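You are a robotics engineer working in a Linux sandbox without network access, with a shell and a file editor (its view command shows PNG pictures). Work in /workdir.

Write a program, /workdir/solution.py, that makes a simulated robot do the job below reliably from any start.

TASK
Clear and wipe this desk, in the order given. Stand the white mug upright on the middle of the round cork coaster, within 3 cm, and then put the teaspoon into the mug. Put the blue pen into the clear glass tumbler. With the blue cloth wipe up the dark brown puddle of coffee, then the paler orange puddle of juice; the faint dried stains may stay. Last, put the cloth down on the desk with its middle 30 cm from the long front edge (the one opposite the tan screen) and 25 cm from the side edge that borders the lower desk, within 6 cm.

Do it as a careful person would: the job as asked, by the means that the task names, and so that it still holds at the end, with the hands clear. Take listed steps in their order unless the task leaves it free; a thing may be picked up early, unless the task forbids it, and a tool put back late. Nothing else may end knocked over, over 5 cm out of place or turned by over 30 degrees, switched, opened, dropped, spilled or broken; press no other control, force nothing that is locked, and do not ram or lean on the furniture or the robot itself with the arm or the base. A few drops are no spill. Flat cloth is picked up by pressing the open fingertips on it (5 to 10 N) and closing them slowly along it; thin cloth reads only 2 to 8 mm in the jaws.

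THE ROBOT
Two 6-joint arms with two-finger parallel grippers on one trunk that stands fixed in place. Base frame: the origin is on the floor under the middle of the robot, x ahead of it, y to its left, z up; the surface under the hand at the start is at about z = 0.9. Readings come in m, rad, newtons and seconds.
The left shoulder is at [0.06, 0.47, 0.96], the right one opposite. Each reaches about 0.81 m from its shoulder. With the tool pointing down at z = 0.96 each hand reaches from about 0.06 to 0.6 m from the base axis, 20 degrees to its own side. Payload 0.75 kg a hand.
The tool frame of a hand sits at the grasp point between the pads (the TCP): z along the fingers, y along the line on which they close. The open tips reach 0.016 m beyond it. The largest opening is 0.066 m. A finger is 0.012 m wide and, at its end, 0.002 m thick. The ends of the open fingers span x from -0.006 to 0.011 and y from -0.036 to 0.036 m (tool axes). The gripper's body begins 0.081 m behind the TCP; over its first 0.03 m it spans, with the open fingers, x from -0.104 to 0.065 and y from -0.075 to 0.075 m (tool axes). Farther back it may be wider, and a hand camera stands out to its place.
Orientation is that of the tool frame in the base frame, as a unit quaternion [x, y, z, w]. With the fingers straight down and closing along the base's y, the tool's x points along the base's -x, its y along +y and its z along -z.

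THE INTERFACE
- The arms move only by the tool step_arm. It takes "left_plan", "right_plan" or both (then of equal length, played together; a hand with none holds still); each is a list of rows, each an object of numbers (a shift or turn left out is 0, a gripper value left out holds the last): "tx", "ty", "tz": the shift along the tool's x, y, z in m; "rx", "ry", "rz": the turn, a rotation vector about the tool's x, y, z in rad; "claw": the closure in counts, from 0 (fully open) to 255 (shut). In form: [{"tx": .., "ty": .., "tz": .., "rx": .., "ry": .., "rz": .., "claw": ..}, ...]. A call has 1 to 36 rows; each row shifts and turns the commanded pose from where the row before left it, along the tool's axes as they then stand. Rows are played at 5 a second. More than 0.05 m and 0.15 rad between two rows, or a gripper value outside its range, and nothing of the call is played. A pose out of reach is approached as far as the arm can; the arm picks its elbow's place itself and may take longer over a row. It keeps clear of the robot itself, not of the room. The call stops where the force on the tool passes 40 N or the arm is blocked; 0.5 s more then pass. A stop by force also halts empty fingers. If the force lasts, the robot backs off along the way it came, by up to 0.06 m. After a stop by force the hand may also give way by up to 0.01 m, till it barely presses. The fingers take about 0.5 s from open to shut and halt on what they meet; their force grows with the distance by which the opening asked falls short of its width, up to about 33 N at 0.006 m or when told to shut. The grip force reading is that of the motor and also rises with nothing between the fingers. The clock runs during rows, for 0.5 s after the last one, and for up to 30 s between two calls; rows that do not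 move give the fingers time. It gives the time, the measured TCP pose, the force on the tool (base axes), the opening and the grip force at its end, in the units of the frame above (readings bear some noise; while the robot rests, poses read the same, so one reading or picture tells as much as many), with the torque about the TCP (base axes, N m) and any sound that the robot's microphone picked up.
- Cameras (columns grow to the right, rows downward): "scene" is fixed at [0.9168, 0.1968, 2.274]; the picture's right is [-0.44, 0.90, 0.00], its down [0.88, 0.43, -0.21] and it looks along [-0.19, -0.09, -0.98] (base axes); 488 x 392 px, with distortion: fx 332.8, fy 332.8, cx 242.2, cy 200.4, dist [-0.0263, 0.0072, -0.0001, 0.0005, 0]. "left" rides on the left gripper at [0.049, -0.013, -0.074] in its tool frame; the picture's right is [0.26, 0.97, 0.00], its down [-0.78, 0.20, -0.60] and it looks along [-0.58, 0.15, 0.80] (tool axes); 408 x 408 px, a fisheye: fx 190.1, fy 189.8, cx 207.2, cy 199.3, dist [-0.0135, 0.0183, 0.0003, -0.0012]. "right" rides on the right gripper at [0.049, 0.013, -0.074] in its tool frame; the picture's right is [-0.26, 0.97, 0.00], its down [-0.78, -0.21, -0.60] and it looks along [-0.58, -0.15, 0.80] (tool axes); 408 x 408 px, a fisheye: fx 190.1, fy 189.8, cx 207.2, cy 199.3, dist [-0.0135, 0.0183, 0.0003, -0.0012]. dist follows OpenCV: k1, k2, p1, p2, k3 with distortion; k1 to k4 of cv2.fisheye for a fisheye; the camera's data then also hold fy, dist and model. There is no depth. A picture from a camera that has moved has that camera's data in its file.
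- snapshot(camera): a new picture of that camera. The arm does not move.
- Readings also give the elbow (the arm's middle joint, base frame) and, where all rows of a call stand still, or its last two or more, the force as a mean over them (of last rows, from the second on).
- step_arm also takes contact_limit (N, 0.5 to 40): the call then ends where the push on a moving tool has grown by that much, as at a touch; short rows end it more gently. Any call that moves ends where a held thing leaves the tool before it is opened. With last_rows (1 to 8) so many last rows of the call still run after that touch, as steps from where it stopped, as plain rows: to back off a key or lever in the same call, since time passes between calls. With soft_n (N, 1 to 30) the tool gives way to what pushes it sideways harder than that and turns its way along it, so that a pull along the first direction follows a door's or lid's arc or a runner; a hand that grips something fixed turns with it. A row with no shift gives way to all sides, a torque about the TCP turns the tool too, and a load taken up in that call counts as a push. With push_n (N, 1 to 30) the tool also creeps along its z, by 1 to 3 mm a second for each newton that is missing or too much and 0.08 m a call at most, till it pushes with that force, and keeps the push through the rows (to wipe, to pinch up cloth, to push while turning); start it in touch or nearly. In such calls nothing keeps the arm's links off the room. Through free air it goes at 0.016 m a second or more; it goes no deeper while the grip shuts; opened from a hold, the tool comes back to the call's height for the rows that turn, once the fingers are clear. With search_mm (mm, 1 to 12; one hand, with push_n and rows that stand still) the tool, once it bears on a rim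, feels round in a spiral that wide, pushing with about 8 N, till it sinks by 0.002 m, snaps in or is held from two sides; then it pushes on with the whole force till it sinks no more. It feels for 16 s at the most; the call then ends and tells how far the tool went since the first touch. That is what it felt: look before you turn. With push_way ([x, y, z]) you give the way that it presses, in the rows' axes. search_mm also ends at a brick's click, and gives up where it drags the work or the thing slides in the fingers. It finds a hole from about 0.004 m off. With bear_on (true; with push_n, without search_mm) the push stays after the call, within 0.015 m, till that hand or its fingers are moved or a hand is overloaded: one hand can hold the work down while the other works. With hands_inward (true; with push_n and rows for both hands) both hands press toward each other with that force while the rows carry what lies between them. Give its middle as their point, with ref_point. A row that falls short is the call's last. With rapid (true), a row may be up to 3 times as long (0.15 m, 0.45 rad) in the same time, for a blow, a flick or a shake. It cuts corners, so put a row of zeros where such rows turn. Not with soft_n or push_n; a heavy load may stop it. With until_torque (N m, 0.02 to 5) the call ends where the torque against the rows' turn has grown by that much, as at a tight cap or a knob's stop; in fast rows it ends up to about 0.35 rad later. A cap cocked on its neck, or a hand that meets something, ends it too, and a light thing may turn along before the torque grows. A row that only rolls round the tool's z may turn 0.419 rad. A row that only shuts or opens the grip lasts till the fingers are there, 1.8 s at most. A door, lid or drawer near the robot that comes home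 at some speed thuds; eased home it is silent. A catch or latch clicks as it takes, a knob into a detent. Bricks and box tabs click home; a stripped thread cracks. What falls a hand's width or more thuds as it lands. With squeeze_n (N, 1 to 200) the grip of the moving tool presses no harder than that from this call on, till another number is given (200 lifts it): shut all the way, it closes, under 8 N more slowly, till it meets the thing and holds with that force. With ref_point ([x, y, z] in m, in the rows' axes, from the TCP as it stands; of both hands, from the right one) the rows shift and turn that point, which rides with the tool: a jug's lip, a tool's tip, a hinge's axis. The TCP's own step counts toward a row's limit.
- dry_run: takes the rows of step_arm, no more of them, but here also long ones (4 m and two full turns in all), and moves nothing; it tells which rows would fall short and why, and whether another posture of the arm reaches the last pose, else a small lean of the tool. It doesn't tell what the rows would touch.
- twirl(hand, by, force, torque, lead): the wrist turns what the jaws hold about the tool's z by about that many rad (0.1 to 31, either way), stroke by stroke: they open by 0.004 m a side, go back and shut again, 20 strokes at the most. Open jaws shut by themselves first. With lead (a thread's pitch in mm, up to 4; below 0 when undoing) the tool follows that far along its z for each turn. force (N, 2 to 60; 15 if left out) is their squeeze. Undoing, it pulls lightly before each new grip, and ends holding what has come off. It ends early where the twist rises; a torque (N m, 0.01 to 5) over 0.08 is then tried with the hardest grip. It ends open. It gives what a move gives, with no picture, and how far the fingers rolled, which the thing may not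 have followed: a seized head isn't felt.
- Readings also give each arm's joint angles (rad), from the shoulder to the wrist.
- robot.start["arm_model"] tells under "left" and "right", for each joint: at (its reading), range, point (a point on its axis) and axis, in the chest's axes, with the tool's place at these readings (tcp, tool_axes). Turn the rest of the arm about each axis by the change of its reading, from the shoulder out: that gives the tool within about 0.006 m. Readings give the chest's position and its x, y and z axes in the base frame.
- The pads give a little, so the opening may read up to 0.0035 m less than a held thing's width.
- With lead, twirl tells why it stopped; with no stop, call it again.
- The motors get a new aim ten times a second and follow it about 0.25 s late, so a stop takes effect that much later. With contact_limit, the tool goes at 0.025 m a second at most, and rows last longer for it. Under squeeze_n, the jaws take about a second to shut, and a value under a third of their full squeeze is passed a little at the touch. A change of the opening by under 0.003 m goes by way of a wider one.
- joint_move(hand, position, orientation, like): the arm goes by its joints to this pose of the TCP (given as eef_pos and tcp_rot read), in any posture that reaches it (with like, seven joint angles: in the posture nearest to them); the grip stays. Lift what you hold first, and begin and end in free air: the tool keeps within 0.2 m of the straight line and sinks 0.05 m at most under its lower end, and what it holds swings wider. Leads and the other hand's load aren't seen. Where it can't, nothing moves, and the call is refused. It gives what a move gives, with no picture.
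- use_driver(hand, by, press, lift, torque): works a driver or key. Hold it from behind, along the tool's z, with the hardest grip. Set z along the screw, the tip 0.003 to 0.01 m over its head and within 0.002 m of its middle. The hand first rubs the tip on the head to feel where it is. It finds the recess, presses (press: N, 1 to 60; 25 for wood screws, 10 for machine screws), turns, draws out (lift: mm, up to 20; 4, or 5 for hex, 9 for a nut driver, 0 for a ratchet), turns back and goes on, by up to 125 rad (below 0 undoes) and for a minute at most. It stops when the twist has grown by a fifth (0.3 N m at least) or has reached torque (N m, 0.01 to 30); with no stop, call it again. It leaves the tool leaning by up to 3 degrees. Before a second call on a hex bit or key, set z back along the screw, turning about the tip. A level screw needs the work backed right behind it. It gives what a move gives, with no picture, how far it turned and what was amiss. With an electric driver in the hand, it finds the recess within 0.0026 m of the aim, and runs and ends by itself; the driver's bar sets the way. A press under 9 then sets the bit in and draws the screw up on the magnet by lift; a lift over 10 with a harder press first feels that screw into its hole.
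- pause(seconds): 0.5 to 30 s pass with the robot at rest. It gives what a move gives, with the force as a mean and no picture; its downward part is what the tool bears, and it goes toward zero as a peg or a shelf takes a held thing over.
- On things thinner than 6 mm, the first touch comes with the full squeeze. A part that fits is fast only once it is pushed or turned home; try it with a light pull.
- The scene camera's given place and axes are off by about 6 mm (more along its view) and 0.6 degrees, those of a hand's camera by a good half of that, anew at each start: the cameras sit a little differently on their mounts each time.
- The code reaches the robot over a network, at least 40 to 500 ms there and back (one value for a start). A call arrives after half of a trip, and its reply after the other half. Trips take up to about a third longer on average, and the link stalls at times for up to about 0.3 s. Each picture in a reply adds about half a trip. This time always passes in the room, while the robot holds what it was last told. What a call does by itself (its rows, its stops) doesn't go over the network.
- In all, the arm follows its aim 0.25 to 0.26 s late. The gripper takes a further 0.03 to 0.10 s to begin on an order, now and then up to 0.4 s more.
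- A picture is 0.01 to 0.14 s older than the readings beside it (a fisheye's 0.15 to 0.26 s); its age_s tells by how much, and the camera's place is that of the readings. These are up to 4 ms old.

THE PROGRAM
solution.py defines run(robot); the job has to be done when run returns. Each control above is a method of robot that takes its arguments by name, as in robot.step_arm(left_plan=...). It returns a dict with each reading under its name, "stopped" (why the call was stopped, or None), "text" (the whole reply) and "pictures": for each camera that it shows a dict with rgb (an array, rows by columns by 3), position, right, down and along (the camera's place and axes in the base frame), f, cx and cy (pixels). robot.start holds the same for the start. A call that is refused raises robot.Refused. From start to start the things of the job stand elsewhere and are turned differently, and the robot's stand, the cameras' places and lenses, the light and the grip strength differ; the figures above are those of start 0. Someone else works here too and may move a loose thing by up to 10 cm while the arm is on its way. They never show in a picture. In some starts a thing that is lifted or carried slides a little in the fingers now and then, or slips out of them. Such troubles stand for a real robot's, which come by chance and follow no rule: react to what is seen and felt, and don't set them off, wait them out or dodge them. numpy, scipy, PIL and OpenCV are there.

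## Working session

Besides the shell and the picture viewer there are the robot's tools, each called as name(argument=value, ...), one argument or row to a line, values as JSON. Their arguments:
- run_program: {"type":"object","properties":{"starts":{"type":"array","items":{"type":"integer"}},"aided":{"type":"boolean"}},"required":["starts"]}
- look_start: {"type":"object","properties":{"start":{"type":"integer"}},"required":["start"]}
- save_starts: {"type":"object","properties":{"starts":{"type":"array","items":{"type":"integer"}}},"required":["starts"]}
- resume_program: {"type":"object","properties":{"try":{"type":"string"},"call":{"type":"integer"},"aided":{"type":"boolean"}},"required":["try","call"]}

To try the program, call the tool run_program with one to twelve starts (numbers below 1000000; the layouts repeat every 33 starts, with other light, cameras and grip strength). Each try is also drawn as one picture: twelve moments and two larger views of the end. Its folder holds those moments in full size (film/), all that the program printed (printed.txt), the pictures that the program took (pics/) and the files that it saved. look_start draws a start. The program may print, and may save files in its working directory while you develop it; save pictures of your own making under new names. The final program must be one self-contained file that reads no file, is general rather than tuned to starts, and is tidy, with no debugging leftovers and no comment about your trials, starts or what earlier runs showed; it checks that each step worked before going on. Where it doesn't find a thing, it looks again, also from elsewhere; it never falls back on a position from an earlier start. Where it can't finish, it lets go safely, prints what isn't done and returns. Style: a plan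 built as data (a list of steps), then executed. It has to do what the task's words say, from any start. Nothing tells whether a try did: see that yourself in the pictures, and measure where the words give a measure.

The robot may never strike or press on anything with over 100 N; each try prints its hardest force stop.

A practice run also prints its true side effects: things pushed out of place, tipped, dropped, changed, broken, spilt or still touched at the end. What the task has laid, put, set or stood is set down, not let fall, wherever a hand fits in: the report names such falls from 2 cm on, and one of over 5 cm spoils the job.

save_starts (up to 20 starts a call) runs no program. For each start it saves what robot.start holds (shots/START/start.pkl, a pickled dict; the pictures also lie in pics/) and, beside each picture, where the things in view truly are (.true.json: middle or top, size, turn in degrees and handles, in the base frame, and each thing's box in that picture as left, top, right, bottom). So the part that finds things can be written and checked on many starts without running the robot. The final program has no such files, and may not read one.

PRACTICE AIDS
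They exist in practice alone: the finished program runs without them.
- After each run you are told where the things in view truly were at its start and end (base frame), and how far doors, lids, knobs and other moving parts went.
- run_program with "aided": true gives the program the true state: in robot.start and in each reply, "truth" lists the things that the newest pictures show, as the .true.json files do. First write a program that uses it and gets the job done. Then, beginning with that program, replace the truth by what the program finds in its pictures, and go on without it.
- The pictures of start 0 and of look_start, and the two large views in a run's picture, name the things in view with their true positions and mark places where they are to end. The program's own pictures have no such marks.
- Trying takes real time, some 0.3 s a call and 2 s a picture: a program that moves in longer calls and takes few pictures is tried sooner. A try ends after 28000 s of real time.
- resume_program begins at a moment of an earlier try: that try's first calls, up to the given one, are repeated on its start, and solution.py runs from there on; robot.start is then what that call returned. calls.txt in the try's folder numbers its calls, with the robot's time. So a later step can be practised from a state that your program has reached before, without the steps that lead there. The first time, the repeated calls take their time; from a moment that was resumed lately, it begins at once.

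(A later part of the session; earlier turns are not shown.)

```bash
cd /workdir && cat src/i_grips.py src/i_grips2.py src/h_room.py
```

```text
# ---------------------------------------------------------------------------------------------
# Choosing grips
# ---------------------------------------------------------------------------------------------
MUG_GAP, STICK_GAP = 0.04, 0.04
RIM_DEPTH = 0.03
GRIP_FROM_END = 0.024
CUP_FLOOR = 0.008
EASY, AWKWARD = 2.2, 3.6
STICK_TILTS = tuple(np.radians([-12, 0, 12, 25, 38, 48]))
FINGER_ENDS = finger_points(0.01)
MUG_LOAD = np.vstack([at_height(MUG_RADIUS * circle(8), z) for z in (0, MUG_HEIGHT)] + [[0.078, 0, 0.04]])
STICK_LOAD = np.linspace((-STICK_LENGTH / 2, 0, 0), (STICK_LENGTH / 2, 0, 0), 6)


@dataclass
class Grip:
    """A way to take a thing: the tool's pose, the thing's pose in the tool, and the tool's
    poses on the way to where it lets go. Its weight turns it by `twist` about the fingers.
    A stick's grip serves to "insert" it into its cup, to "relay" it to a spot from which that is
    easy, or only to "nudge" it."""
    side: str
    grasp: Pose
    held: Pose
    gap: float
    cost: float
    delivery: tuple = ()
    twist: float = 0.0
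    purpose: str = "insert"

    @property
    def rest(self):
        """The tool's pose at which the held thing stands level where it was taken."""
        return self.grasp @ Pose(np.zeros(3), about_z(-self.twist))


def strain(room, side, poses, gap, load=None, heavy=False):
    """How awkward these tool poses are for an arm; infinite where one cannot be taken."""
    postures = []
    for pose in poses:
        q = joints_for(side, pose)
        if q is None or not within_limits(q, 0.05) or (postures and np.abs(q - postures[-1]).max() > 1.2):
            return np.inf
        postures.append(q)
    clear = min(room.clearance(side, q, gap, load, touching=True) for q in postures)
    q = np.array(postures)
    awkward = 1.5 * ramp(q[:, 2], 0.9, 0.31) ** 2 + ramp(q[:, 4], 0.6, 0.08) ** 2 + \
        0.5 * ramp(q[:, 4], 1.95, 2.17) + 0.25 * np.abs(q[:, 3]) + 0.04 * np.abs(q[:, 5]) + \
        4 * heavy * ramp(q[:, 2], 0.95, 0.5) ** 2
    return np.inf if clear < 0.008 else awkward.max() + 2 * ramp(clear, 0.03, 0.008) ** 2


def backed_off(pose, back=0.03, up=0.04):
    return pose.moved(up * UP - back * pose.R[:, 2])


def mug_lift(pose):
    """How far to lift a mug with the tool in this pose: so little that it lands on its foot if it
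    slips, and more for leaning fingers, from which it hangs askew."""
    return 0.017 + 0.008 * ramp(np.arccos(-pose.R[2, 2]), 0.5, 1.0)


def raised(side, pose, up):
    """The pose so much higher, and drawn in as far as it takes to spare a long arm more stretch."""
    wrist = pose.p - HAND * pose.R[:, 2] - SHOULDER[side]
    most = np.sqrt(max(norm(wrist), 0.565) ** 2 - (wrist[2] + up) ** 2)
    return pose.moved(at_height(unit(wrist[:2]) * min(most - norm(wrist[:2]), 0), up))


def cheapest(grips, deliver):
    """The grip that costs least together with its delivery, or None."""
    best = None
    for grip in sorted((grip for grip in grips if np.isfinite(grip.cost)), key=lambda grip: grip.cost):
        if best and grip.cost >= best.cost:
            break
        cost, delivery = deliver(grip)
        if grip.cost + cost < (best.cost if best else np.inf):
            best = replace(grip, cost=grip.cost + cost, delivery=delivery)
    return best


def upright(thing):
    return Pose(at_height(thing.xy, thing.base), about_z(thing.angle))


def mug_grips(room, side, mug):
    """Pinches of the rim, with one finger inside, away from the handle. The more the fingers
    lean, the more the mug's weight twists it about them."""
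    for spot, way, tilt, roll in product(np.radians(np.arange(60, 301, 15)), (1, -1),
                                         np.radians([0, 15, 25, 33, 41, 49, 56]), (0, np.pi)):
        R = tool_axes(spot + way * np.pi / 2, tilt, roll)
        pinch = at_height((MUG_RADIUS - MUG_WALL / 2) * heading(spot), MUG_HEIGHT - RIM_DEPTH / 2)
        on_mug = Pose(pinch - R @ (0.004, 0, TIP - RIM_DEPTH / 2 / np.cos(tilt / 1.5)), R)
        grasp = upright(mug) @ on_mug
        twist = -way * 0.26 * tilt ** 2
        cost = 0.3 * tilt + tilt ** 3 + 0.1 * roll + 0.6 * ramp(abs(wrap(spot)), 1.9, 1.0)
        cost += strain(room, side, (backed_off(grasp), grasp), MUG_GAP, heavy=True)
        yield Grip(side, grasp, Pose(np.zeros(3), about_z(twist)) @ on_mug.inverse(), MUG_GAP, cost, twist=twist)


def stand_on(room, grip, coaster):
    """The cost and the tool's poses for standing the gripped mug on the coaster, with its handle
    out of the cloth's way."""
    options, now = [], bearing((grip.rest @ grip.held).R[:, 0])
    inward = unit(SHOULDER[grip.side][:2] - coaster.xy)
    for turn, short in product(np.radians(np.arange(-75, 76, 15)), (0, 0.006, 0.012)):
        handle = heading(now + turn)
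        mug = Thing(coaster.xy - 0.005 * handle + short * inward, now + turn, base=DESK_Z + COASTER_HEIGHT)
        down = upright(mug) @ grip.held.inverse()
        poses = (raised(grip.side, down, mug_lift(down) - COASTER_HEIGHT + 0.001), down)
        cost = 0.2 * abs(turn) + 4000 * short ** 2 + ramp(norm(mug.xy + 0.07 * handle - room.desk.cloth_place), 0.12, 0.04)
        options.append((cost + strain(room, grip.side, (backed_off(down), *poses), MUG_GAP,
                                      grip.held.apply(MUG_LOAD), heavy=True), poses))
    return min(options, key=lambda option: option[0])


def fingertips_at(spot, R):
    """The tool's pose with these axes and the ends of the fingers on the desk at that spot."""
    pose = Pose(at_height(spot, DESK_Z + 0.005) - R @ (0.004, 0, TIP - 0.005), R)
    return pose.moved((DESK_Z - pose.apply(FINGER_ENDS)[:, 2].min()) * UP)


def stick_grip(room, side, stick, reverse, from_end, tilt, roll, skew=0.0):
    """A grip of a lying stick, so far from its trailing end. Jaws set askew turn it as they shut."""
    ahead, behind = stick.angle + np.pi * reverse, STICK_LENGTH / 2 - from_end
    R = tool_axes(ahead + skew, tilt, roll)
    spot = at_height(stick.xy - behind * heading(ahead), DESK_Z + 0.005)
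    grasp = fingertips_at(spot, R)
    taken = Pose(spot + at_height(behind * heading(ahead + skew), 0), about_z(ahead + skew))
    gap = STICK_GAP + (FULL_GAP - STICK_GAP) * ramp(abs(skew), 0.1, 0.7)
    cost = 0.3 * abs(tilt) + 3 * skew ** 2 + ramp(from_end, 0.02, 0.008)
    return Grip(side, grasp, grasp.inverse() @ taken, gap,
                cost + strain(room, side, (backed_off(grasp), grasp), gap))


def insert_into(room, grip, cup):
    """The cost and the tool's poses for standing the gripped stick in a cup: over it and in it."""
    options, toward = [], bearing(cup.xy - SHOULDER[grip.side][:2])
    for swing, lean, flip in product(np.radians(np.arange(-80, 81, 16)), np.radians([0, -10, 10, -19, 19]),
                                     (0, np.pi)):
        R = about_z(toward + swing) @ about_y(np.pi / 2 - lean) @ about_x(flip)
        way, middle = R[:, 0] / -R[2, 0], at_height(cup.xy, cup.base + 0.06)
        poses = tuple(Pose(middle + way * (middle[2] - z) - R[:, 0] * STICK_LENGTH / 2, R) @ grip.held.inverse()
                      for z in (cup.base + MUG_HEIGHT + 0.02, cup.base + CUP_FLOOR))
        options.append((8 * lean ** 2 + strain(room, grip.side, (*poses, backed_off(poses[1], 0.05, 0.02)),
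                                               0.03), poses))
    return min(options, key=lambda option: option[0])


def plan_mug(room, mug, coaster):
    return cheapest([grip for side in SHOULDER for grip in mug_grips(room, side, mug)],
                    lambda grip: stand_on(room, grip, coaster))


def plan_stick(room, stick, cup, either_way, spots):
    """The best grip for getting a stick into a cup, at once or by way of one of the free spots."""
    @cache
    def insertion(side, tilt, roll):
        return insert_into(room, stick_grip(room, side, stick, 0, GRIP_FROM_END, tilt, roll), cup)

    def complete(lying, side, reverse, tilt, roll, skew=0.0):
        grip = stick_grip(room, side, lying, reverse, GRIP_FROM_END, tilt, roll, skew)
        cost, delivery = insertion(side, tilt, roll) if np.isfinite(grip.cost) else (0, ())
        return replace(grip, cost=grip.cost + cost, delivery=delivery)

    def cost_of(grip):
        return grip.cost

    ways = (0, 1) if either_way else (0,)
    direct = min((complete(stick, *choice) for choice in product(
        SHOULDER, ways, STICK_TILTS, (0, np.pi), np.radians([0, -15, 15, -30, 30]))), key=cost_of)
    if direct.cost < EASY:
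        return direct
    holds = sorted(product(SHOULDER, STICK_TILTS, (0, np.pi)), key=lambda hold: insertion(*hold)[0])
    holds = [hold for side in SHOULDER for hold in [h for h in holds if h[0] == side][:3]
             if np.isfinite(insertion(*hold)[0])]
    layings = sorted(((min((complete(lying, side, 0, tilt, roll).cost for side, tilt, roll in holds),
                           default=np.inf) + 2 * norm(lying.xy - stick.xy), i) for i, lying in enumerate(spots)))

    def lay_down(grip):
        best, reverse = (np.inf, ()), (grip.grasp @ grip.held).R[:2, 0] @ heading(stick.angle) < 0
        for onward, i in layings:
            if onward >= min(best[0], direct.cost - 0.5):
                break
            for way in ways:
                down = Pose(at_height(spots[i].xy, DESK_Z + 0.005),
                            about_z(spots[i].angle + np.pi * (way + reverse))) @ grip.held.inverse()
                poses = (backed_off(down, 0.01, 0.03), down)
                best = min(best, (onward + 0.5 * strain(room, grip.side, poses, 0.03, grip.held.apply(STICK_LOAD)),
                                  poses), key=lambda option: option[0])
        return best

    def picks(lying, ends=(0.018, 0.04, 0.07), rolls=(0, np.pi), skews=(0, -12, 12, -24, 24)):
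        return sorted((stick_grip(room, side, lying, reverse, from_end, *choice) for side, reverse, from_end, *choice
                       in product(SHOULDER, (0, 1), ends, STICK_TILTS[1:], rolls, np.radians(skews))
                       if either_way or not reverse or from_end > 0.06), key=cost_of)

    def prospect(lying):
        nearest = min(norm(end - shoulder[:2]) for end in lying.ends() for shoulder in SHOULDER.values())
        cramped = ramp(room.gaps(at_height(lying.ends(), DESK_Z + 0.05)).min(), 0.12, 0.0)
        return min(picks(lying, (GRIP_FROM_END,), (0,), (0, -15, 15))[0].cost, 4) + 10 * nearest + cramped

    relay = cheapest(picks(stick)[:12], lay_down)
    if min(direct.cost, relay.cost if relay else np.inf) > AWKWARD and (nudge := plan_nudge(room, stick, prospect)):
        return nudge
    if relay and relay.cost < direct.cost + 1:
        return replace(relay, purpose="relay")
    return direct if np.isfinite(direct.cost) else None


def pushed(stick, at, shift):
    """Where a stick comes to lie when a point so far from its middle is pushed along."""
    spot, angle = stick.xy + at * heading(stick.angle), stick.angle
    for _ in range(8):
        angle += at * (shift / 8) @ leftward(heading(angle)) / (at ** 2 + STICK_LENGTH ** 2 / 12)
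    return Thing(spot + shift - at * heading(angle), angle)


def plan_nudge(room, stick, prospect):
    """A stroke of the shut fingertips that brings a stick to lie where its prospect is better."""
    rng, strokes = np.random.default_rng(0), []
    edges = np.vstack(np.linspace(*np.split(FINGER_TIP, 2), 25))
    for _ in range(12000):
        side, sign = rng.choice(list(SHOULDER)), rng.choice((-1, 1))
        at, slant, length, swing, tilt, roll = rng.uniform((-0.05, -0.7, 0.04, -0.5, 0.2, -1.2),
                                                           (0.05, 0.7, 0.09, 0.5, 0.95, 1.2))
        spot, push = stick.xy + at * heading(stick.angle), sign * leftward(heading(stick.angle))
        start = fingertips_at(spot, tool_axes(bearing(spot - SHOULDER[side][:2]) + swing, tilt, roll))
        near = start.apply(edges)
        start = start.moved(at_height(-push * (((near[near[:, 2] < DESK_Z + 0.01, :2] - spot) @ push).max() + 0.011), 0))
        shift = length * heading(bearing(push) + slant)
        finish, lying = start.moved(at_height(shift + 0.006 * push, 0)), pushed(stick, at, shift)
        cost = strain(room, side, (start, backed_off(start), finish, backed_off(finish, 0.0)), 0.0)
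        if np.isfinite(cost) and room.desk.inset(np.array(lying.ends())).min() > 0.015 and \
                room.gaps(at_height(np.linspace(*lying.ends(), 8), DESK_Z + 0.005)).min() > 0.012:
            cost = 0.5 * cost + slant ** 2 + prospect(lying)
            strokes.append(Grip(side, start, start.inverse(), 0.0, cost, (finish,), purpose="nudge"))
        if len(strokes) == 70:
            break
    return min(strokes, key=lambda stroke: stroke.cost, default=None)


def free_spots(desk, things, name):
    """Places where a stick may be laid down, well on the desk and away from the other things."""
    keep_off = [(thing.outline, 0.03) for thing in things.values() if len(thing.outline)]
    keep_off += [(things[cup].xy[None], 0.1) for cup in ("mug", "tumbler") if cup in things]
    keep_off += [(np.linspace(*things[other].ends(), 8), 0.05) for other in ("pen", "spoon")
                 if other in things and other != name]
    spots = [Thing(desk.place(side, front), angle) for side, front, angle in product(
        np.arange(0.15, 0.9, 0.04), np.arange(0.04, 0.36, 0.04), np.radians(np.arange(0, 360, 20)))]
    return [spot for spot in spots if desk.inset(np.array(spot.ends())).min() > 0.025 and
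            all(to_segment(points, *spot.ends()).min() > apart for points, apart in keep_off)]


# ---------------------------------------------------------------------------------------------
# Planning the work with the cloth
# ---------------------------------------------------------------------------------------------
CLOTH_THICKNESS = 0.012
CLOTH_LIFT = 0.07
CLOTH_RELEASE_GAP = 0.055
CLOTH_LOAD = np.array([[x, y, z] for x in (-0.09, 0, 0.09) for y in (-0.04, 0.04) for z in (-0.03, 0.02)])
SCRUB = np.array([[-0.065, 0], [0.025, 0], [0.025, 0.014], [-0.04, 0.014], [-0.04, -0.014], [0.025, -0.014],
                  [0.025, 0], [-0.05, 0]])


def lying(xy, angle):
    return Pose(at_height(xy, DESK_Z + CLOTH_THICKNESS), about_z(angle))


def crowding(things, xy, angle):
    """How near a cloth lying there comes to the other things and to the puddles still there."""
    spine = xy - 0.07 * heading(angle), xy + 0.07 * heading(angle)
    radii = {"mug": MUG_RADIUS, "tumbler": GLASS_RADIUS, "coaster": COASTER_RADIUS, "coffee": 0.04, "juice": 0.04}
    gaps = [to_segment(things[name].xy, *spine) - radius for name, radius in radii.items() if name in things]
    if "mug" in things:
        gaps.append(to_segment(things["mug"].xy + 0.06 * heading(things["mug"].angle), *spine) - 0.015)
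    return 5 * float((ramp(np.array(gaps + [1.0]), 0.075, 0.0) ** 2).sum())


def leaning_away(things, cloth, lean):
    """The cloth's pose, tipped so that the hand on it leans away from the mug."""
    toward = unit(things["mug"].xy - cloth.p[:2]) if "mug" in things else np.zeros(2)
    return cloth.moved(0.0, at_height(-lean * leftward(toward), 0))


def cloth_grips(room, side, cloth):
    """Pinches across the cloth's middle."""
    for flip, skew, tilt in product((0, np.pi), np.radians([0, -15, 15]), np.radians([0, -12, 12, -24, 24])):
        R = tool_axes(0, tilt)
        on_cloth = Pose(-TIP * R[:, 2], R)
        grasp = lying(cloth.xy, cloth.angle + flip + skew) @ on_cloth
        cost = 4 * abs(tilt) + 3 * abs(skew)
        yield Grip(side, grasp, on_cloth.inverse(), FULL_GAP,
                   cost + strain(room, side, (grasp.moved(CLOTH_LIFT * UP), grasp), FULL_GAP))


def easiest(room, grip, options, gap):
    """Of options (cost, the tool's poses), the one that costs least with its strain and roll."""
    best, roll = (np.inf, ()), joints_for(grip.side, grip.grasp)[5]
    for cost, poses in sorted(options, key=lambda option: option[0]):
        if cost >= best[0]:
            break
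        cost += strain(room, grip.side, poses[:3], gap)
        if np.isfinite(cost):
            cost += 0.2 * abs(joints_for(grip.side, poses[0])[5] - roll)
            best = min(best, (cost, poses), key=lambda option: option[0])
    return best


def scrub_over(room, grip, things, name):
    """The cost and the tool's poses for sweeping the cloth broadside over a puddle, from beside it."""
    others, options = {key: thing for key, thing in things.items() if key != name}, []
    for way, flip, lean in product(np.radians(np.arange(0, 360, 20)), (1, -1), np.radians([0, 15])):
        spots = things[name].xy + SCRUB @ np.array([heading(way), leftward(heading(way))])
        angle = way + flip * np.pi / 2
        down = leaning_away(things, lying(spots[0], angle), lean) @ grip.held.inverse()
        if room.desk.inset(spots).min() > 0.02:
            options.append((max(crowding(others, xy, angle) for xy in spots) + 2 * lean,
                            (down.moved(CLOTH_LIFT * UP), *(down.moved(at_height(xy - spots[0], 0)) for xy in spots))))
    return easiest(room, grip, options, 0.02)


def lay_at(room, grip, things, goal):
    """The cost and the tool's poses for laying the cloth down at the goal, clear of the rest."""
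    options = []
    for shift, angle in product(np.vstack([[0, 0], 0.014 * circle(8), 0.028 * circle(8)]),
                                np.radians(np.arange(0, 360, 20))):
        cost = crowding(things, goal + shift, angle) + 600 * norm(shift) ** 2
        for lean in np.radians([0, 15, 28]):
            down = leaning_away(things, lying(goal + shift, angle), lean) @ grip.held.inverse()
            options.append((cost + 1.5 * lean, (down.moved(-CLOTH_LIFT * down.R[:, 2]), down)))
    return easiest(room, grip, options, CLOTH_RELEASE_GAP)


def plan_cloth(room, things, goal):
    def deliver(grip):
        costs = [scrub_over(room, grip, things, name)[0] for name in ("coffee", "juice") if name in things]
        cost, poses = lay_at(room, grip, things, goal)
        return 0.2 * (cost + sum(costs)), poses

    return cheapest([grip for side in SHOULDER for grip in cloth_grips(room, side, things["cloth"])], deliver)


# ---------------------------------------------------------------------------------------------
# Keeping clear of the room
# ---------------------------------------------------------------------------------------------
BODY_POINTS = np.array([[x, y, z] for x, half_width, depths in (
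    (-0.104, 0.025, (-0.09, -0.125)), (-0.065, 0.025, (-0.095, -0.13)), (-0.03, 0.072, (-0.078, -0.11)),
    (0.03, 0.072, (-0.078, -0.11)), (0.062, 0.022, (-0.068, -0.088)))
    for y in np.linspace(-half_width, half_width, 5) for z in depths])
LOOSE_HEIGHT = 0.15


def finger_points(gap):
    tip, root = np.split(FINGER_TIP, 2)
    shape = np.vstack([tip + share * (root - tip) for share in (0, 0.3, 0.65, 1)]) + (0, gap / 2, 0)
    return np.vstack([shape, shape * (1, -1, 1)])


class Room:
    """The desk's top, its two screens, and upright posts that stand for the things on it."""

    def __init__(self, desk, things, without=()):
        self.desk, posts = desk, [(9.0, 9.0, 0.0, 0.0)]
        for name, thing in things.items():
            if name in without:
                continue
            if name in ("mug", "tumbler"):
                posts.append((*thing.xy, MUG_RADIUS, MUG_HEIGHT))
                if thing.filled:
                    posts.append((*thing.xy, 0.06, LOOSE_HEIGHT))
            if name == "mug":
                posts.append((*(thing.xy + 0.06 * heading(thing.angle)), 0.018, 0.085))
            elif name in ("pen", "spoon"):
                posts += [(*xy, 0.008, 0.012) for xy in np.linspace(*thing.ends(), 8)]
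            elif name == "cloth":
                posts += [(*(xy + 0.02 * unit(thing.xy - xy)), 0.02, 0.03) for xy in thing.outline[::12]]
        self.posts = np.array(posts)

    def gaps(self, points):
        """How far points are from the screens and posts."""
        z = points[:, 2] - DESK_Z
        beside = np.linalg.norm(points[:, None, :2] - self.posts[:, :2], axis=-1) - self.posts[:, 2]
        above = z[:, None] - self.posts[:, 3]
        posts = np.where(np.minimum(beside, above) > 0, np.hypot(beside, above), np.maximum(beside, above))
        side, front = self.desk.measure(points[:, :2])
        divider = np.linalg.norm(np.maximum([np.abs(side + 0.03) - 0.035, 0.42 - front, z - 0.18], 0), axis=0)
        return np.min([posts.min(1), divider, 0.75 - front, np.maximum(0.97 - side, z - 0.3)], 0)

    def clearance(self, side, q, gap, load=None, touching=False):
        """The least distance of an arm from the room. `load` holds points in tool axes;
        with `touching`, the fingers and the load may come down to the desk's top."""
        elbow, wrist, tool = chain(side, q)
        links = np.vstack([np.linspace(elbow, wrist, 7), tool.apply([(0, 0, -0.16)])])
        low = finger_points(gap) if load is None else np.vstack([finger_points(gap), load])
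        points = np.vstack([links, tool.apply(BODY_POINTS), tool.apply(low)])
        heights = points[:, 2] - DESK_Z
        if touching:
            heights[-len(low):] = 1.0
        distances = np.minimum(self.gaps(points), heights)
        return float(min(distances[:len(links)].min() - 0.04, distances[len(links):].min()))

    def route(self, side, start, end, gap, load=None, margin=0.035):
        """Joint waypoints from one posture to another, arched as high as it takes."""
        shares = np.linspace(0, 1, 25)
        ends = [self.clearance(side, q, gap, load) for q in (start, end)]
        wanted = np.minimum(margin, np.minimum(ends[0] + 0.1 * shares, ends[1] + 0.1 * shares[::-1]) - 0.003)
        best, best_slack = None, -np.inf
        for arch in (0.0, 0.08, 0.16, 0.3, 0.45, 0.6):
            path = start + shares[:, None] * (end - start)
            path[:, 1] -= arch * np.sin(np.pi * shares).clip(0) ** 0.6
            slack = min(self.clearance(side, q, gap, load) - least for q, least in zip(path, wanted))
            if slack >= 0:
                return path
            if slack > best_slack:
                best, best_slack = path, slack
        if best_slack < -0.5 * margin:
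            raise Setback(f"no free way for the {side} arm")
        return best
```

```bash
cd /workdir && cat src/a_geom.py src/b_kin.py src/c_cam.py; cat exp/common.py exp/e7.py mk.py ed.py
```

```text
"""Clear and wipe the desk: mug onto the coaster, spoon into the mug, pen into the tumbler,
wipe up the coffee and then the juice, and lay the cloth down at its place."""
from collections import Counter
from dataclasses import dataclass, field, replace
from functools import cache, partial
from itertools import product

import cv2
import numpy as np
from scipy.spatial.transform import Rotation

# ---------------------------------------------------------------------------------------------
# Sizes (m) and weights (N)
# ---------------------------------------------------------------------------------------------
DESK_Z = 0.9
MUG_RADIUS, MUG_HEIGHT, MUG_WALL = 0.039, 0.095, 0.004
MUG_WEIGHT = 3.3
GLASS_RADIUS, GLASS_HEIGHT = 0.039, 0.092
COASTER_RADIUS, COASTER_HEIGHT = 0.05, 0.006
STICK_LENGTH = 0.141
CLOTH_FROM_FRONT, CLOTH_FROM_SIDE = 0.30, 0.25
PUDDLES = ("coffee", "juice")

TIP = 0.016
FULL_GAP = 0.066
UP = np.array([0.0, 0.0, 1.0])


# ---------------------------------------------------------------------------------------------
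# Geometry
# ---------------------------------------------------------------------------------------------
def rotation(vector):
    return Rotation.from_rotvec(vector).as_matrix()


def turn_of(matrix):
    return Rotation.from_matrix(matrix).as_rotvec()


def about_x(angle):
    c, s = np.cos(angle), np.sin(angle)
    return np.array([[1, 0, 0], [0, c, -s], [0, s, c]])


def about_y(angle):
    c, s = np.cos(angle), np.sin(angle)
    return np.array([[c, 0, s], [0, 1, 0], [-s, 0, c]])


def about_z(angle):
    c, s = np.cos(angle), np.sin(angle)
    return np.array([[c, -s, 0], [s, c, 0], [0, 0, 1]])


def norm(vector):
    return float(np.linalg.norm(vector))


def unit(vector):
    return np.asarray(vector, float) / max(norm(vector), 1e-9)


def heading(angle):
    return np.array([np.cos(angle), np.sin(angle)])


def bearing(vector):
    return float(np.arctan2(vector[1], vector[0]))


def leftward(vector):
    return np.array([-vector[1], vector[0]])


def wrap(angle):
    return (angle + np.pi) % (2 * np.pi) - np.pi


def at_height(xy, z):
    """Points of the plane (last axis: x, y) as points in space."""
    xy = np.asarray(xy, float)[..., :2]
    return np.concatenate([xy, np.full(xy.shape[:-1] + (1,), float(z))], -1)


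def circle(count):
    return heading(np.arange(count) * 2 * np.pi / count).T


def to_segment(points, a, b):
    """Distance of points from the segment from a to b."""
    along = np.clip((points - a) @ (b - a) / max(norm(b - a) ** 2, 1e-12), 0, 1)
    return np.linalg.norm(points - a - np.asarray(along)[..., None] * (b - a), axis=-1)


@dataclass
class Pose:
    p: np.ndarray
    R: np.ndarray

    def __matmul__(self, other):
        return Pose(self.p + self.R @ other.p, self.R @ other.R)

    def inverse(self):
        return Pose(-self.R.T @ self.p, self.R.T)

    def apply(self, points):
        return np.asarray(points, float) @ self.R.T + self.p

    def moved(self, shift, turn=(0, 0, 0)):
        """Shifted, and turned about its own origin, both along the base's axes."""
        return Pose(self.p + shift, rotation(turn) @ self.R)


# ---------------------------------------------------------------------------------------------
# The arms' kinematics (six joints, spherical wrist)
# ---------------------------------------------------------------------------------------------
UPPER_ARM, UPPER_ARM_KINK, FOREARM, HAND = 0.30585, 0.19595, 0.3, 0.2
SHOULDER = {"left": np.array([0.06, 0.47, 0.96]), "right": np.array([0.06, -0.47, 0.96])}
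MIRROR = {"left": -1, "right": 1}
JOINT_MIN = np.array([-3.0, -1.75, 0.31, -3.0, 0.08, -3.0])
JOINT_MAX = np.array([3.0, 1.2, 2.9, 3.0, 2.17, 3.0])


def chain(side, q):
    """Elbow, wrist and tool pose at these joint angles."""
    base = about_z(MIRROR[side] * q[0])
    elbow = SHOULDER[side] + (base @ about_y(q[1] + UPPER_ARM_KINK))[:, 2] * UPPER_ARM
    fore = base @ about_y(q[1] + q[2])
    wrist = elbow + fore[:, 2] * FOREARM
    R = fore @ about_z(MIRROR[side] * q[3]) @ about_y(q[4]) @ about_z(MIRROR[side] * q[5])
    return elbow, wrist, Pose(wrist + R[:, 2] * HAND, R)


def forward(side, q):
    return chain(side, q)[2]


def joints_for(side, pose):
    """Joint angles for a tool pose, elbow up and wrist bent downward; None when too far."""
    wrist = pose.p - pose.R[:, 2] * HAND - SHOULDER[side]
    cosine = (wrist @ wrist - UPPER_ARM ** 2 - FOREARM ** 2) / (2 * UPPER_ARM * FOREARM)
    if abs(cosine) >= 1:
        return None
    bend, swing = np.arccos(cosine), bearing(wrist)
    lean = np.arctan2(np.hypot(wrist[0], wrist[1]), wrist[2])
    lean -= np.arctan2(FOREARM * np.sin(bend), UPPER_ARM + FOREARM * cosine)
    M = (about_z(swing) @ about_y(lean + bend)).T @ pose.R
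    sign = MIRROR[side]
    return np.array([sign * swing, lean - UPPER_ARM_KINK, bend + UPPER_ARM_KINK,
                     sign * np.arctan2(M[1, 2], M[0, 2]), np.arccos(np.clip(M[2, 2], -1, 1)),
                     sign * np.arctan2(M[2, 1], -M[2, 0])])


def tool_axes(azimuth, tilt=0.0, roll=0.0):
    """Fingers down, then leant toward the azimuth; without roll the camera is underneath."""
    return about_z(azimuth) @ about_y(np.pi - tilt) @ about_z(roll)


# ---------------------------------------------------------------------------------------------
# Pictures
# ---------------------------------------------------------------------------------------------
def blur(image, sigma):
    return cv2.GaussianBlur(image.astype(np.float32), (0, 0), sigma)


def blur_within(image, weight, sigma, floor=1e-3):
    """Blur that takes in only the weighted pixels."""
    weight = weight.astype(np.float32)
    if image.ndim == 3:
        return blur(image * weight[..., None], sigma) / (blur(weight, sigma)[..., None] + floor)
    return blur(image * weight, sigma) / (blur(weight, sigma) + floor)


def disc(radius):
    size = 2 * max(int(round(radius)), 1) + 1
    return cv2.getStructuringElement(cv2.MORPH_ELLIPSE, (size, size))


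def morph(mask, operation, radius):
    return cv2.morphologyEx(mask.astype(np.uint8), operation, disc(radius)) > 0


def sample(image, uv):
    """Bilinear samples of an image at pixels (last axis: column, row); 0 outside."""
    flat = np.asarray(uv, np.float32).reshape(-1, 2)
    padded = np.resize(flat, (-(-len(flat) // 512), 512, 2))
    values = cv2.remap(image.astype(np.float32, copy=False), padded, None, cv2.INTER_LINEAR)
    return values.reshape((-1,) + image.shape[2:])[:len(flat)].reshape(
        np.shape(uv)[:-1] + image.shape[2:])


class Grid:
    """A square-celled map of a level plane: columns run along x, rows along y."""

    def __init__(self, low, high, cell):
        self.low, self.cell = np.asarray(low, float), cell
        xs, ys = (np.arange(a, b, cell) for a, b in zip(low, high))
        self.xy = np.stack(np.meshgrid(xs, ys), -1)

    @classmethod
    def around(cls, centre, reach, cell):
        return cls(np.asarray(centre)[:2] - reach, np.asarray(centre)[:2] + reach, cell)

    def index(self, xy):
        return (np.asarray(xy) - self.low) / self.cell

    def distance(self, xy):
        return np.linalg.norm(self.xy - xy, axis=-1)

    def fill(self, outline):
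        hull = cv2.convexHull(self.index(outline).round().astype(np.int32))
        return cv2.fillConvexPoly(np.zeros(self.xy.shape[:2], np.uint8), hull, 1) > 0

    def peak(self, score):
        at = np.unravel_index(np.argmax(score), score.shape)
        return self.xy[at].copy(), float(score[at])


class View:
    """One picture with its lens and pose. `tone` holds lightness, warmth and greenness as
    logarithms relative to the bare desk; `seen` is false where the robot hides the room."""

    def __init__(self, picture):
        self.rgb = np.asarray(picture["rgb"])
        u, _, vt = np.linalg.svd(np.array([picture[k] for k in ("right", "down", "along")]).T)
        self.pose = Pose(np.array(picture["position"], float), u @ vt)
        self.focal = np.array([picture["f"], picture.get("fy", picture["f"])])
        self.centre = np.array([picture["cx"], picture["cy"]])
        self.dist = np.array(list(picture.get("dist", [])) + [0.0] * 5)
        self.fisheye = picture.get("model") == "fisheye"
        rows, columns = self.rgb.shape[:2]
        self.pixels = np.stack(np.meshgrid(np.arange(columns), np.arange(rows)), -1).astype(float)
        self.seen = np.ones((rows, columns), bool)
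        if self.fisheye:
            lit = morph(self.rgb.max(-1) > 12, cv2.MORPH_OPEN, 2)
            radius = np.linalg.norm(self.pixels - self.centre, axis=-1)
            self.seen = radius < radius[lit].max() - 6
        r, g, b = np.moveaxis(np.log(self.rgb.astype(np.float32) + 10), -1, 0)
        self.colour = np.dstack([0.3 * r + 0.55 * g + 0.15 * b, r - b, g - (r + b) / 2])
        self.tone = self.rays = None

    def lens(self, points):
        x, y, z = np.moveaxis(points, -1, 0)
        k = self.dist
        if self.fisheye:
            r = np.hypot(x, y) + 1e-12
            angle = np.arctan2(r, z)
            a2 = np.minimum(angle ** 2, 2.0)
            gain = angle * (1 + a2 * (k[0] + a2 * (k[1] + a2 * (k[2] + a2 * k[3])))) / r
            return np.stack([x * gain, y * gain], -1) * self.focal + self.centre
        z = np.maximum(z, 1e-3)
        x, y = x / z, y / z
        r2 = np.minimum(x * x + y * y, 2.0)
        gain = 1 + r2 * (k[0] + r2 * (k[1] + r2 * k[4]))
        return np.stack([x * gain + 2 * k[2] * x * y + k[3] * (r2 + 2 * x * x),
                         y * gain + 2 * k[3] * x * y + k[2] * (r2 + 2 * y * y)],
                        -1) * self.focal + self.centre

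    def project(self, points):
        return self.lens((np.asarray(points, float) - self.pose.p) @ self.pose.R)

    def own_rays(self, uv):
        """Unit rays through pixels, in the camera's own axes."""
        wanted = (np.asarray(uv, float) - self.centre) / self.focal
        flat = wanted.copy()
        for _ in range(5):
            r = np.linalg.norm(flat, axis=-1, keepdims=True) + 1e-12
            angle = r if self.fisheye else np.arctan(r)
            rays = np.concatenate([flat / r * np.sin(angle), np.cos(angle)], -1)
            flat = flat + wanted - (self.lens(rays) - self.centre) / self.focal
        return rays

    def on_plane(self, uv=None, z=DESK_Z):
        """Where pixels (all of them, if none are given) look at a level plane."""
        if uv is None and self.rays is None:
            self.rays = self.own_rays(self.pixels)
        rays = (self.rays if uv is None else self.own_rays(uv)) @ self.pose.R.T
        reach = (z - self.pose.p[2]) / np.minimum(rays[..., 2:], -1e-3)
        return self.pose.p[:2] + rays[..., :2] * reach

    def at(self, points, image=None):
        """An image's values (the tone, if none is given) at points, and which of them show."""
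        uv = self.project(points)
        return sample(self.tone if image is None else image, uv), sample(self.seen, uv) > 0.99

    def top(self, grid, z=DESK_Z, image=None):
        return self.at(at_height(grid.xy, z), image)

    def grain(self, point):
        """About how many metres a pixel spans there."""
        return norm(point - self.pose.p) / self.focal[0]

    def outline_of(self, points):
        """The pixels within the convex outline of these points."""
        hull = cv2.convexHull(self.project(points).round().astype(np.int32))
        return cv2.fillConvexPoly(np.zeros(self.seen.shape, np.uint8), hull, 1) > 0

    def hide(self, points, margin):
        self.seen &= ~morph(self.outline_of(points), cv2.MORPH_DILATE, margin)

    def balance(self, desk=None):
        """Work out the tone, taking the bare desk's smoothly varying colour as zero."""
        small = cv2.blur(self.colour, (3, 3))[::4, ::4]
        xy = self.on_plane(self.pixels[::4, ::4])
        usable = self.seen[::4, ::4] & (np.linalg.norm(xy - (0.45, 0), axis=-1) < 1.1)
        if desk is not None and (usable & (desk.inset(xy) > 0.02)).sum() > 100:
            usable &= desk.inset(xy) > 0.02
        light = usable & (small[..., 0] > np.percentile(small[usable, 0], 85) - 0.3)
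        bare = np.zeros_like(small) + np.median(small[light], axis=0)
        for sigma, slack in ((30, 0.3), (12, 0.2), (6, 0.12), (4, 0.09)):
            off = small - bare
            plain = usable & (np.abs(off[..., 0]) < slack) & \
                (np.hypot(off[..., 1], off[..., 2]) < 0.03 + 0.15 * slack)
            bare += blur_within(off, plain, sigma, 0.03)
        self.tone = self.colour - sample(np.pad(bare, ((0, 1), (0, 1), (0, 0)), "edge"),
                                         self.pixels / 4)
        return self


# The hand's shape in tool axes. A finger's y counts outward from its inner face.
FINGER_TIP = np.array([[x, y, z] for xs, depth, z in (((-0.0015, 0.009), 0.002, TIP),
                                                      ((-0.01, 0.0225), 0.023, -0.045))
                       for x in xs for y in (0, depth)])
FINGER_ROOT = np.array([[x, y, z] for x in (-0.012, 0.025) for y in (0, 0.03)
                        for z in (-0.041, -0.075)])
HAND_BODY = [np.array(list(product(*sides))) for sides in (
    ((-0.03, 0.03), (-0.075, 0.075), (-0.075, -0.115)), ((-0.104, 0.065), (-0.028, 0.028), (-0.075, -0.13)))]
BALL = np.array([unit((x, y, z)) for x in (-1, 0, 1) for y in (-1, 0, 1) for z in (-1, 0, 1)
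                 if (x, y, z) != (0, 0, 0)])


def finger_parts(gap):
    return [(part + (0, gap / 2, 0)) * (1, sign, 1)
            for part in (FINGER_TIP, FINGER_ROOT) for sign in (1, -1)]


def with_edges(corners):
    """Corners with points along the lines between them, for lenses that bend lines."""
    shares = np.linspace(0, 1, 5)[:, None, None, None]
    return (corners[:, None] + shares * (corners - corners[:, None])).reshape(-1, 3)


def hide_arm(view, side, q, gap):
    """Mask an arm that the picture shows from outside."""
    elbow, wrist, tool = chain(side, q)
    shoulder = SHOULDER[side]
    links = ((shoulder - 0.06 * UP, shoulder, 0.075), (shoulder, elbow, 0.065),
             (elbow, wrist, 0.055), (wrist, tool.apply((0, 0, -0.11)), 0.05))
    for a, b, radius in links:
        view.hide(np.vstack([a + radius * BALL, b + radius * BALL]), 3)
    for part in HAND_BODY:
        view.hide(tool.apply(part), 2)
    for part in finger_parts(gap):
        view.hide(tool.apply(part), 2)


def hide_own_hand(view, tool, gap, margin):
    """Mask the fingers and the rail in the picture of that hand's camera."""
    for part in finger_parts(gap):
        view.hide(tool.apply(with_edges(part)), margin)
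    rays = view.own_rays(view.pixels[::4, ::4]) @ view.pose.R.T @ tool.R
    ahead = (rays[..., 2] > -0.2 * rays[..., 0]).astype(np.float32)
    view.seen &= sample(ahead, np.minimum(view.pixels / 4, np.array(ahead.shape[::-1]) - 1)) > 0.5


import time as _time, sys as _sys, copy as _copy
_w0=_time.time()
NAMES={'mug':'mug','coaster':'coaster','spoon':'teaspoon','pen':'pen','tumbler':'tumbler','cloth':'blue microfibre cloth'}
VIEWS=[];CELL=[None]
def _true(k):
    t=REC.truth.get(NAMES.get(k))
    return None if not t else np.array(t['centre'][:2])-(0.019*heading(np.radians(t.get('yaw',0))) if k=='mug' else 0)
def cmp(cell):
    o=''
    for k in (*NAMES,'coffee','juice'):
        if k not in cell.things: o+=f' {k} --'
        elif _true(k) is None: o+=f' {k} @{np.round(cell.desk.measure(cell.things[k].xy),3)}'
        else: o+=f' {k} {np.round((cell.things[k].xy-_true(k))*1e3).astype(int)}({cell.things[k].score:.2f})'
    log('MAP',o)
def tr(*names):
    for k in names:
        t=REC.truth.get(NAMES.get(k))
        if t: log('     TRUE',k,{a:b for a,b in t.items() if a not in('name','box','handles','size','corners','own_corners')})
def _head(): return f'  #{len(REC.calls)-1} t{REC.t} w{int(_time.time()-_w0)}'
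def _stack():
    f=_sys._getframe(2);o=[]
    while f and f.f_code.co_name not in('execute','run'):
        if not f.f_code.co_name.startswith(('_','<')): o.append(f.f_code.co_name)
        f=f.f_back
    return '/'.join(o[::-1])
def _wrap(owner,name,after):
    f0=getattr(owner,name) if not isinstance(owner,dict) else owner[name]
    def _w(*a,**k):
        r=f0(*a,**k);after(r,*a,**k);return r
    if isinstance(owner,dict): owner[name]=_w
    else: setattr(owner,name,_w)
def _fol(r,s,*a,**k):
    log(_head(),_stack(),s.side,'p',s.pose.p.round(3),'err',np.round((s.pose.p-forward(s.side,s.aim).p)*1e3).astype(int),'F',s.force,'gap',s.gap)
    c=CELL[0]
    if c and c.load and NAMES[c.load] in REC.fresh:
        t=REC.truth[NAMES[c.load]];e=s.pose@c.grip.held
        log('       held',c.load,'off',np.round((np.array(t['centre'])-e.apply((0.019,0,0.047) if c.load=='mug' else (0,0,0)))*1e3).astype(int),{a:b for a,b in t.items() if a not in('name','box','handles','size','corners','own_corners')})
_wrap(Arm,'follow',_fol)
_wrap(Arm,'grip',lambda r,s,*a,**k:log(_head(),_stack(),s.side,'grip',a,'p',s.pose.p.round(3),'gap',s.gap))
_wrap(Cell,'__init__',lambda r,s,*a:CELL.__setitem__(0,s))
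_wrap(Cell,'note',lambda r,s,*a:cmp(s))
_wrap(Cell,'calibrate',lambda r,s,a:log('X',s.calibration.x.round(6).tolist(),s.desk))
_wrap(Calibration,'solve',lambda r,s:log('miss',r,len(s.sightings)))
def _ft(r,view,desk,names=(),known=None,near=None,*a):
    near=near and near.xy
    if near is not None: log('   GLANCE','hand' if view.fisheye else 'scene',names,{k:(np.round((t.xy-near)*1e3).astype(int),round(t.score,2),round(t.angle,2)) for k,t in r.items()},'true',None if _true(names[0]) is None else np.round((_true(names[0])-near)*1e3).astype(int))
_wrap(globals(),'find_things',_ft)
_v0=View.__init__
def _vi(s,p): _v0(s,p);s.picture=p
View.__init__=_vi
def _fin(r,c,view):
    p={k:v for k,v in view.picture.items() if k!='rgb'};p['png']=cv2.imencode('.png',view.rgb[...,::-1])[1]
    VIEWS.append(dict(tag=_stack(),call=len(REC.calls)-1,t=REC.t,picture=p,pose=(view.pose.p,view.pose.R),seen=np.packbits(view.seen),desk=c.desk and dict(vars(c.desk)),
        things={k:dict(vars(t)) for k,t in c.things.items()},puddles={k:dict(vars(t)) for k,t in c.puddles.items()},name=_glanced[0],load=c.load,in_cups=dict(c.in_cups),truth=_copy.deepcopy(REC.truth),
        arms={k:(a.q,a.gap) for k,a in c.arms.items()},grip=c.grip and (c.grip.side,c.grip.held.p,c.grip.held.R,c.grip.grasp.p,c.grip.grasp.R)))
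_wrap(Cell,'finish',_fin)
_glanced=[None];_g0=Cell.glance
def _gl(s,name):
    _glanced[0]=name;return _g0(s,name)
Cell.glance=_gl
def _rf(c,name,plan):
    def _p():
        t0=_time.process_time();g=plan()
        if g: log('PLAN',name,g.purpose,g.side,f'cost {g.cost:.2f} tilt {np.degrees(np.arccos(-g.grasp.R[2,2])):.0f}',joints_for(g.side,g.grasp).round(2),'->',g.delivery and joints_for(g.side,g.delivery[-1]).round(2),f'cpu {_time.process_time()-t0:.1f}')
        return g
    return _rf0(c,name,_p)
_rf0=reach_for;reach_for=_rf
_wrap(globals(),'change_at',lambda r,*a:log('   CHANGE',round(r*1e6)))
_wrap(globals(),'is_dry',lambda r,*a:log('   DRY',r))
import builtins as _bi
def print(*a): log('PRINT',*a);_bi.print(f't{REC.t}',*a)
ATTEMPTS=5
"""python mk.py [exp/file.py] : concatenates src (+ dev recorder + experiment) into solution.py"""
import sys,glob
src=''.join(open(f).read() for f in sorted(glob.glob('/workdir/src/*.py')))
if len(sys.argv)>1:
    src+=''.join('\n'+open(f).read() for f in sys.argv[1:])+'\n'+open('/workdir/exp/recorder.py').read()
open('/workdir/solution.py','w').write(src.rstrip()+'\n')
compile(src,'s','exec')
def sub(f,a,b,n=1):
    s=open(f).read();assert s.count(a)>=1,(f,a);open(f,'w').write(s.replace(a,b) if n==0 else s.replace(a,b,n))
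def between(f,a,b,new):
    s=open(f).read();i=s.index(a);j=s.index(b,i+1) if b else len(s);open(f,'w').write(s[:i]+new+s[j:])
```

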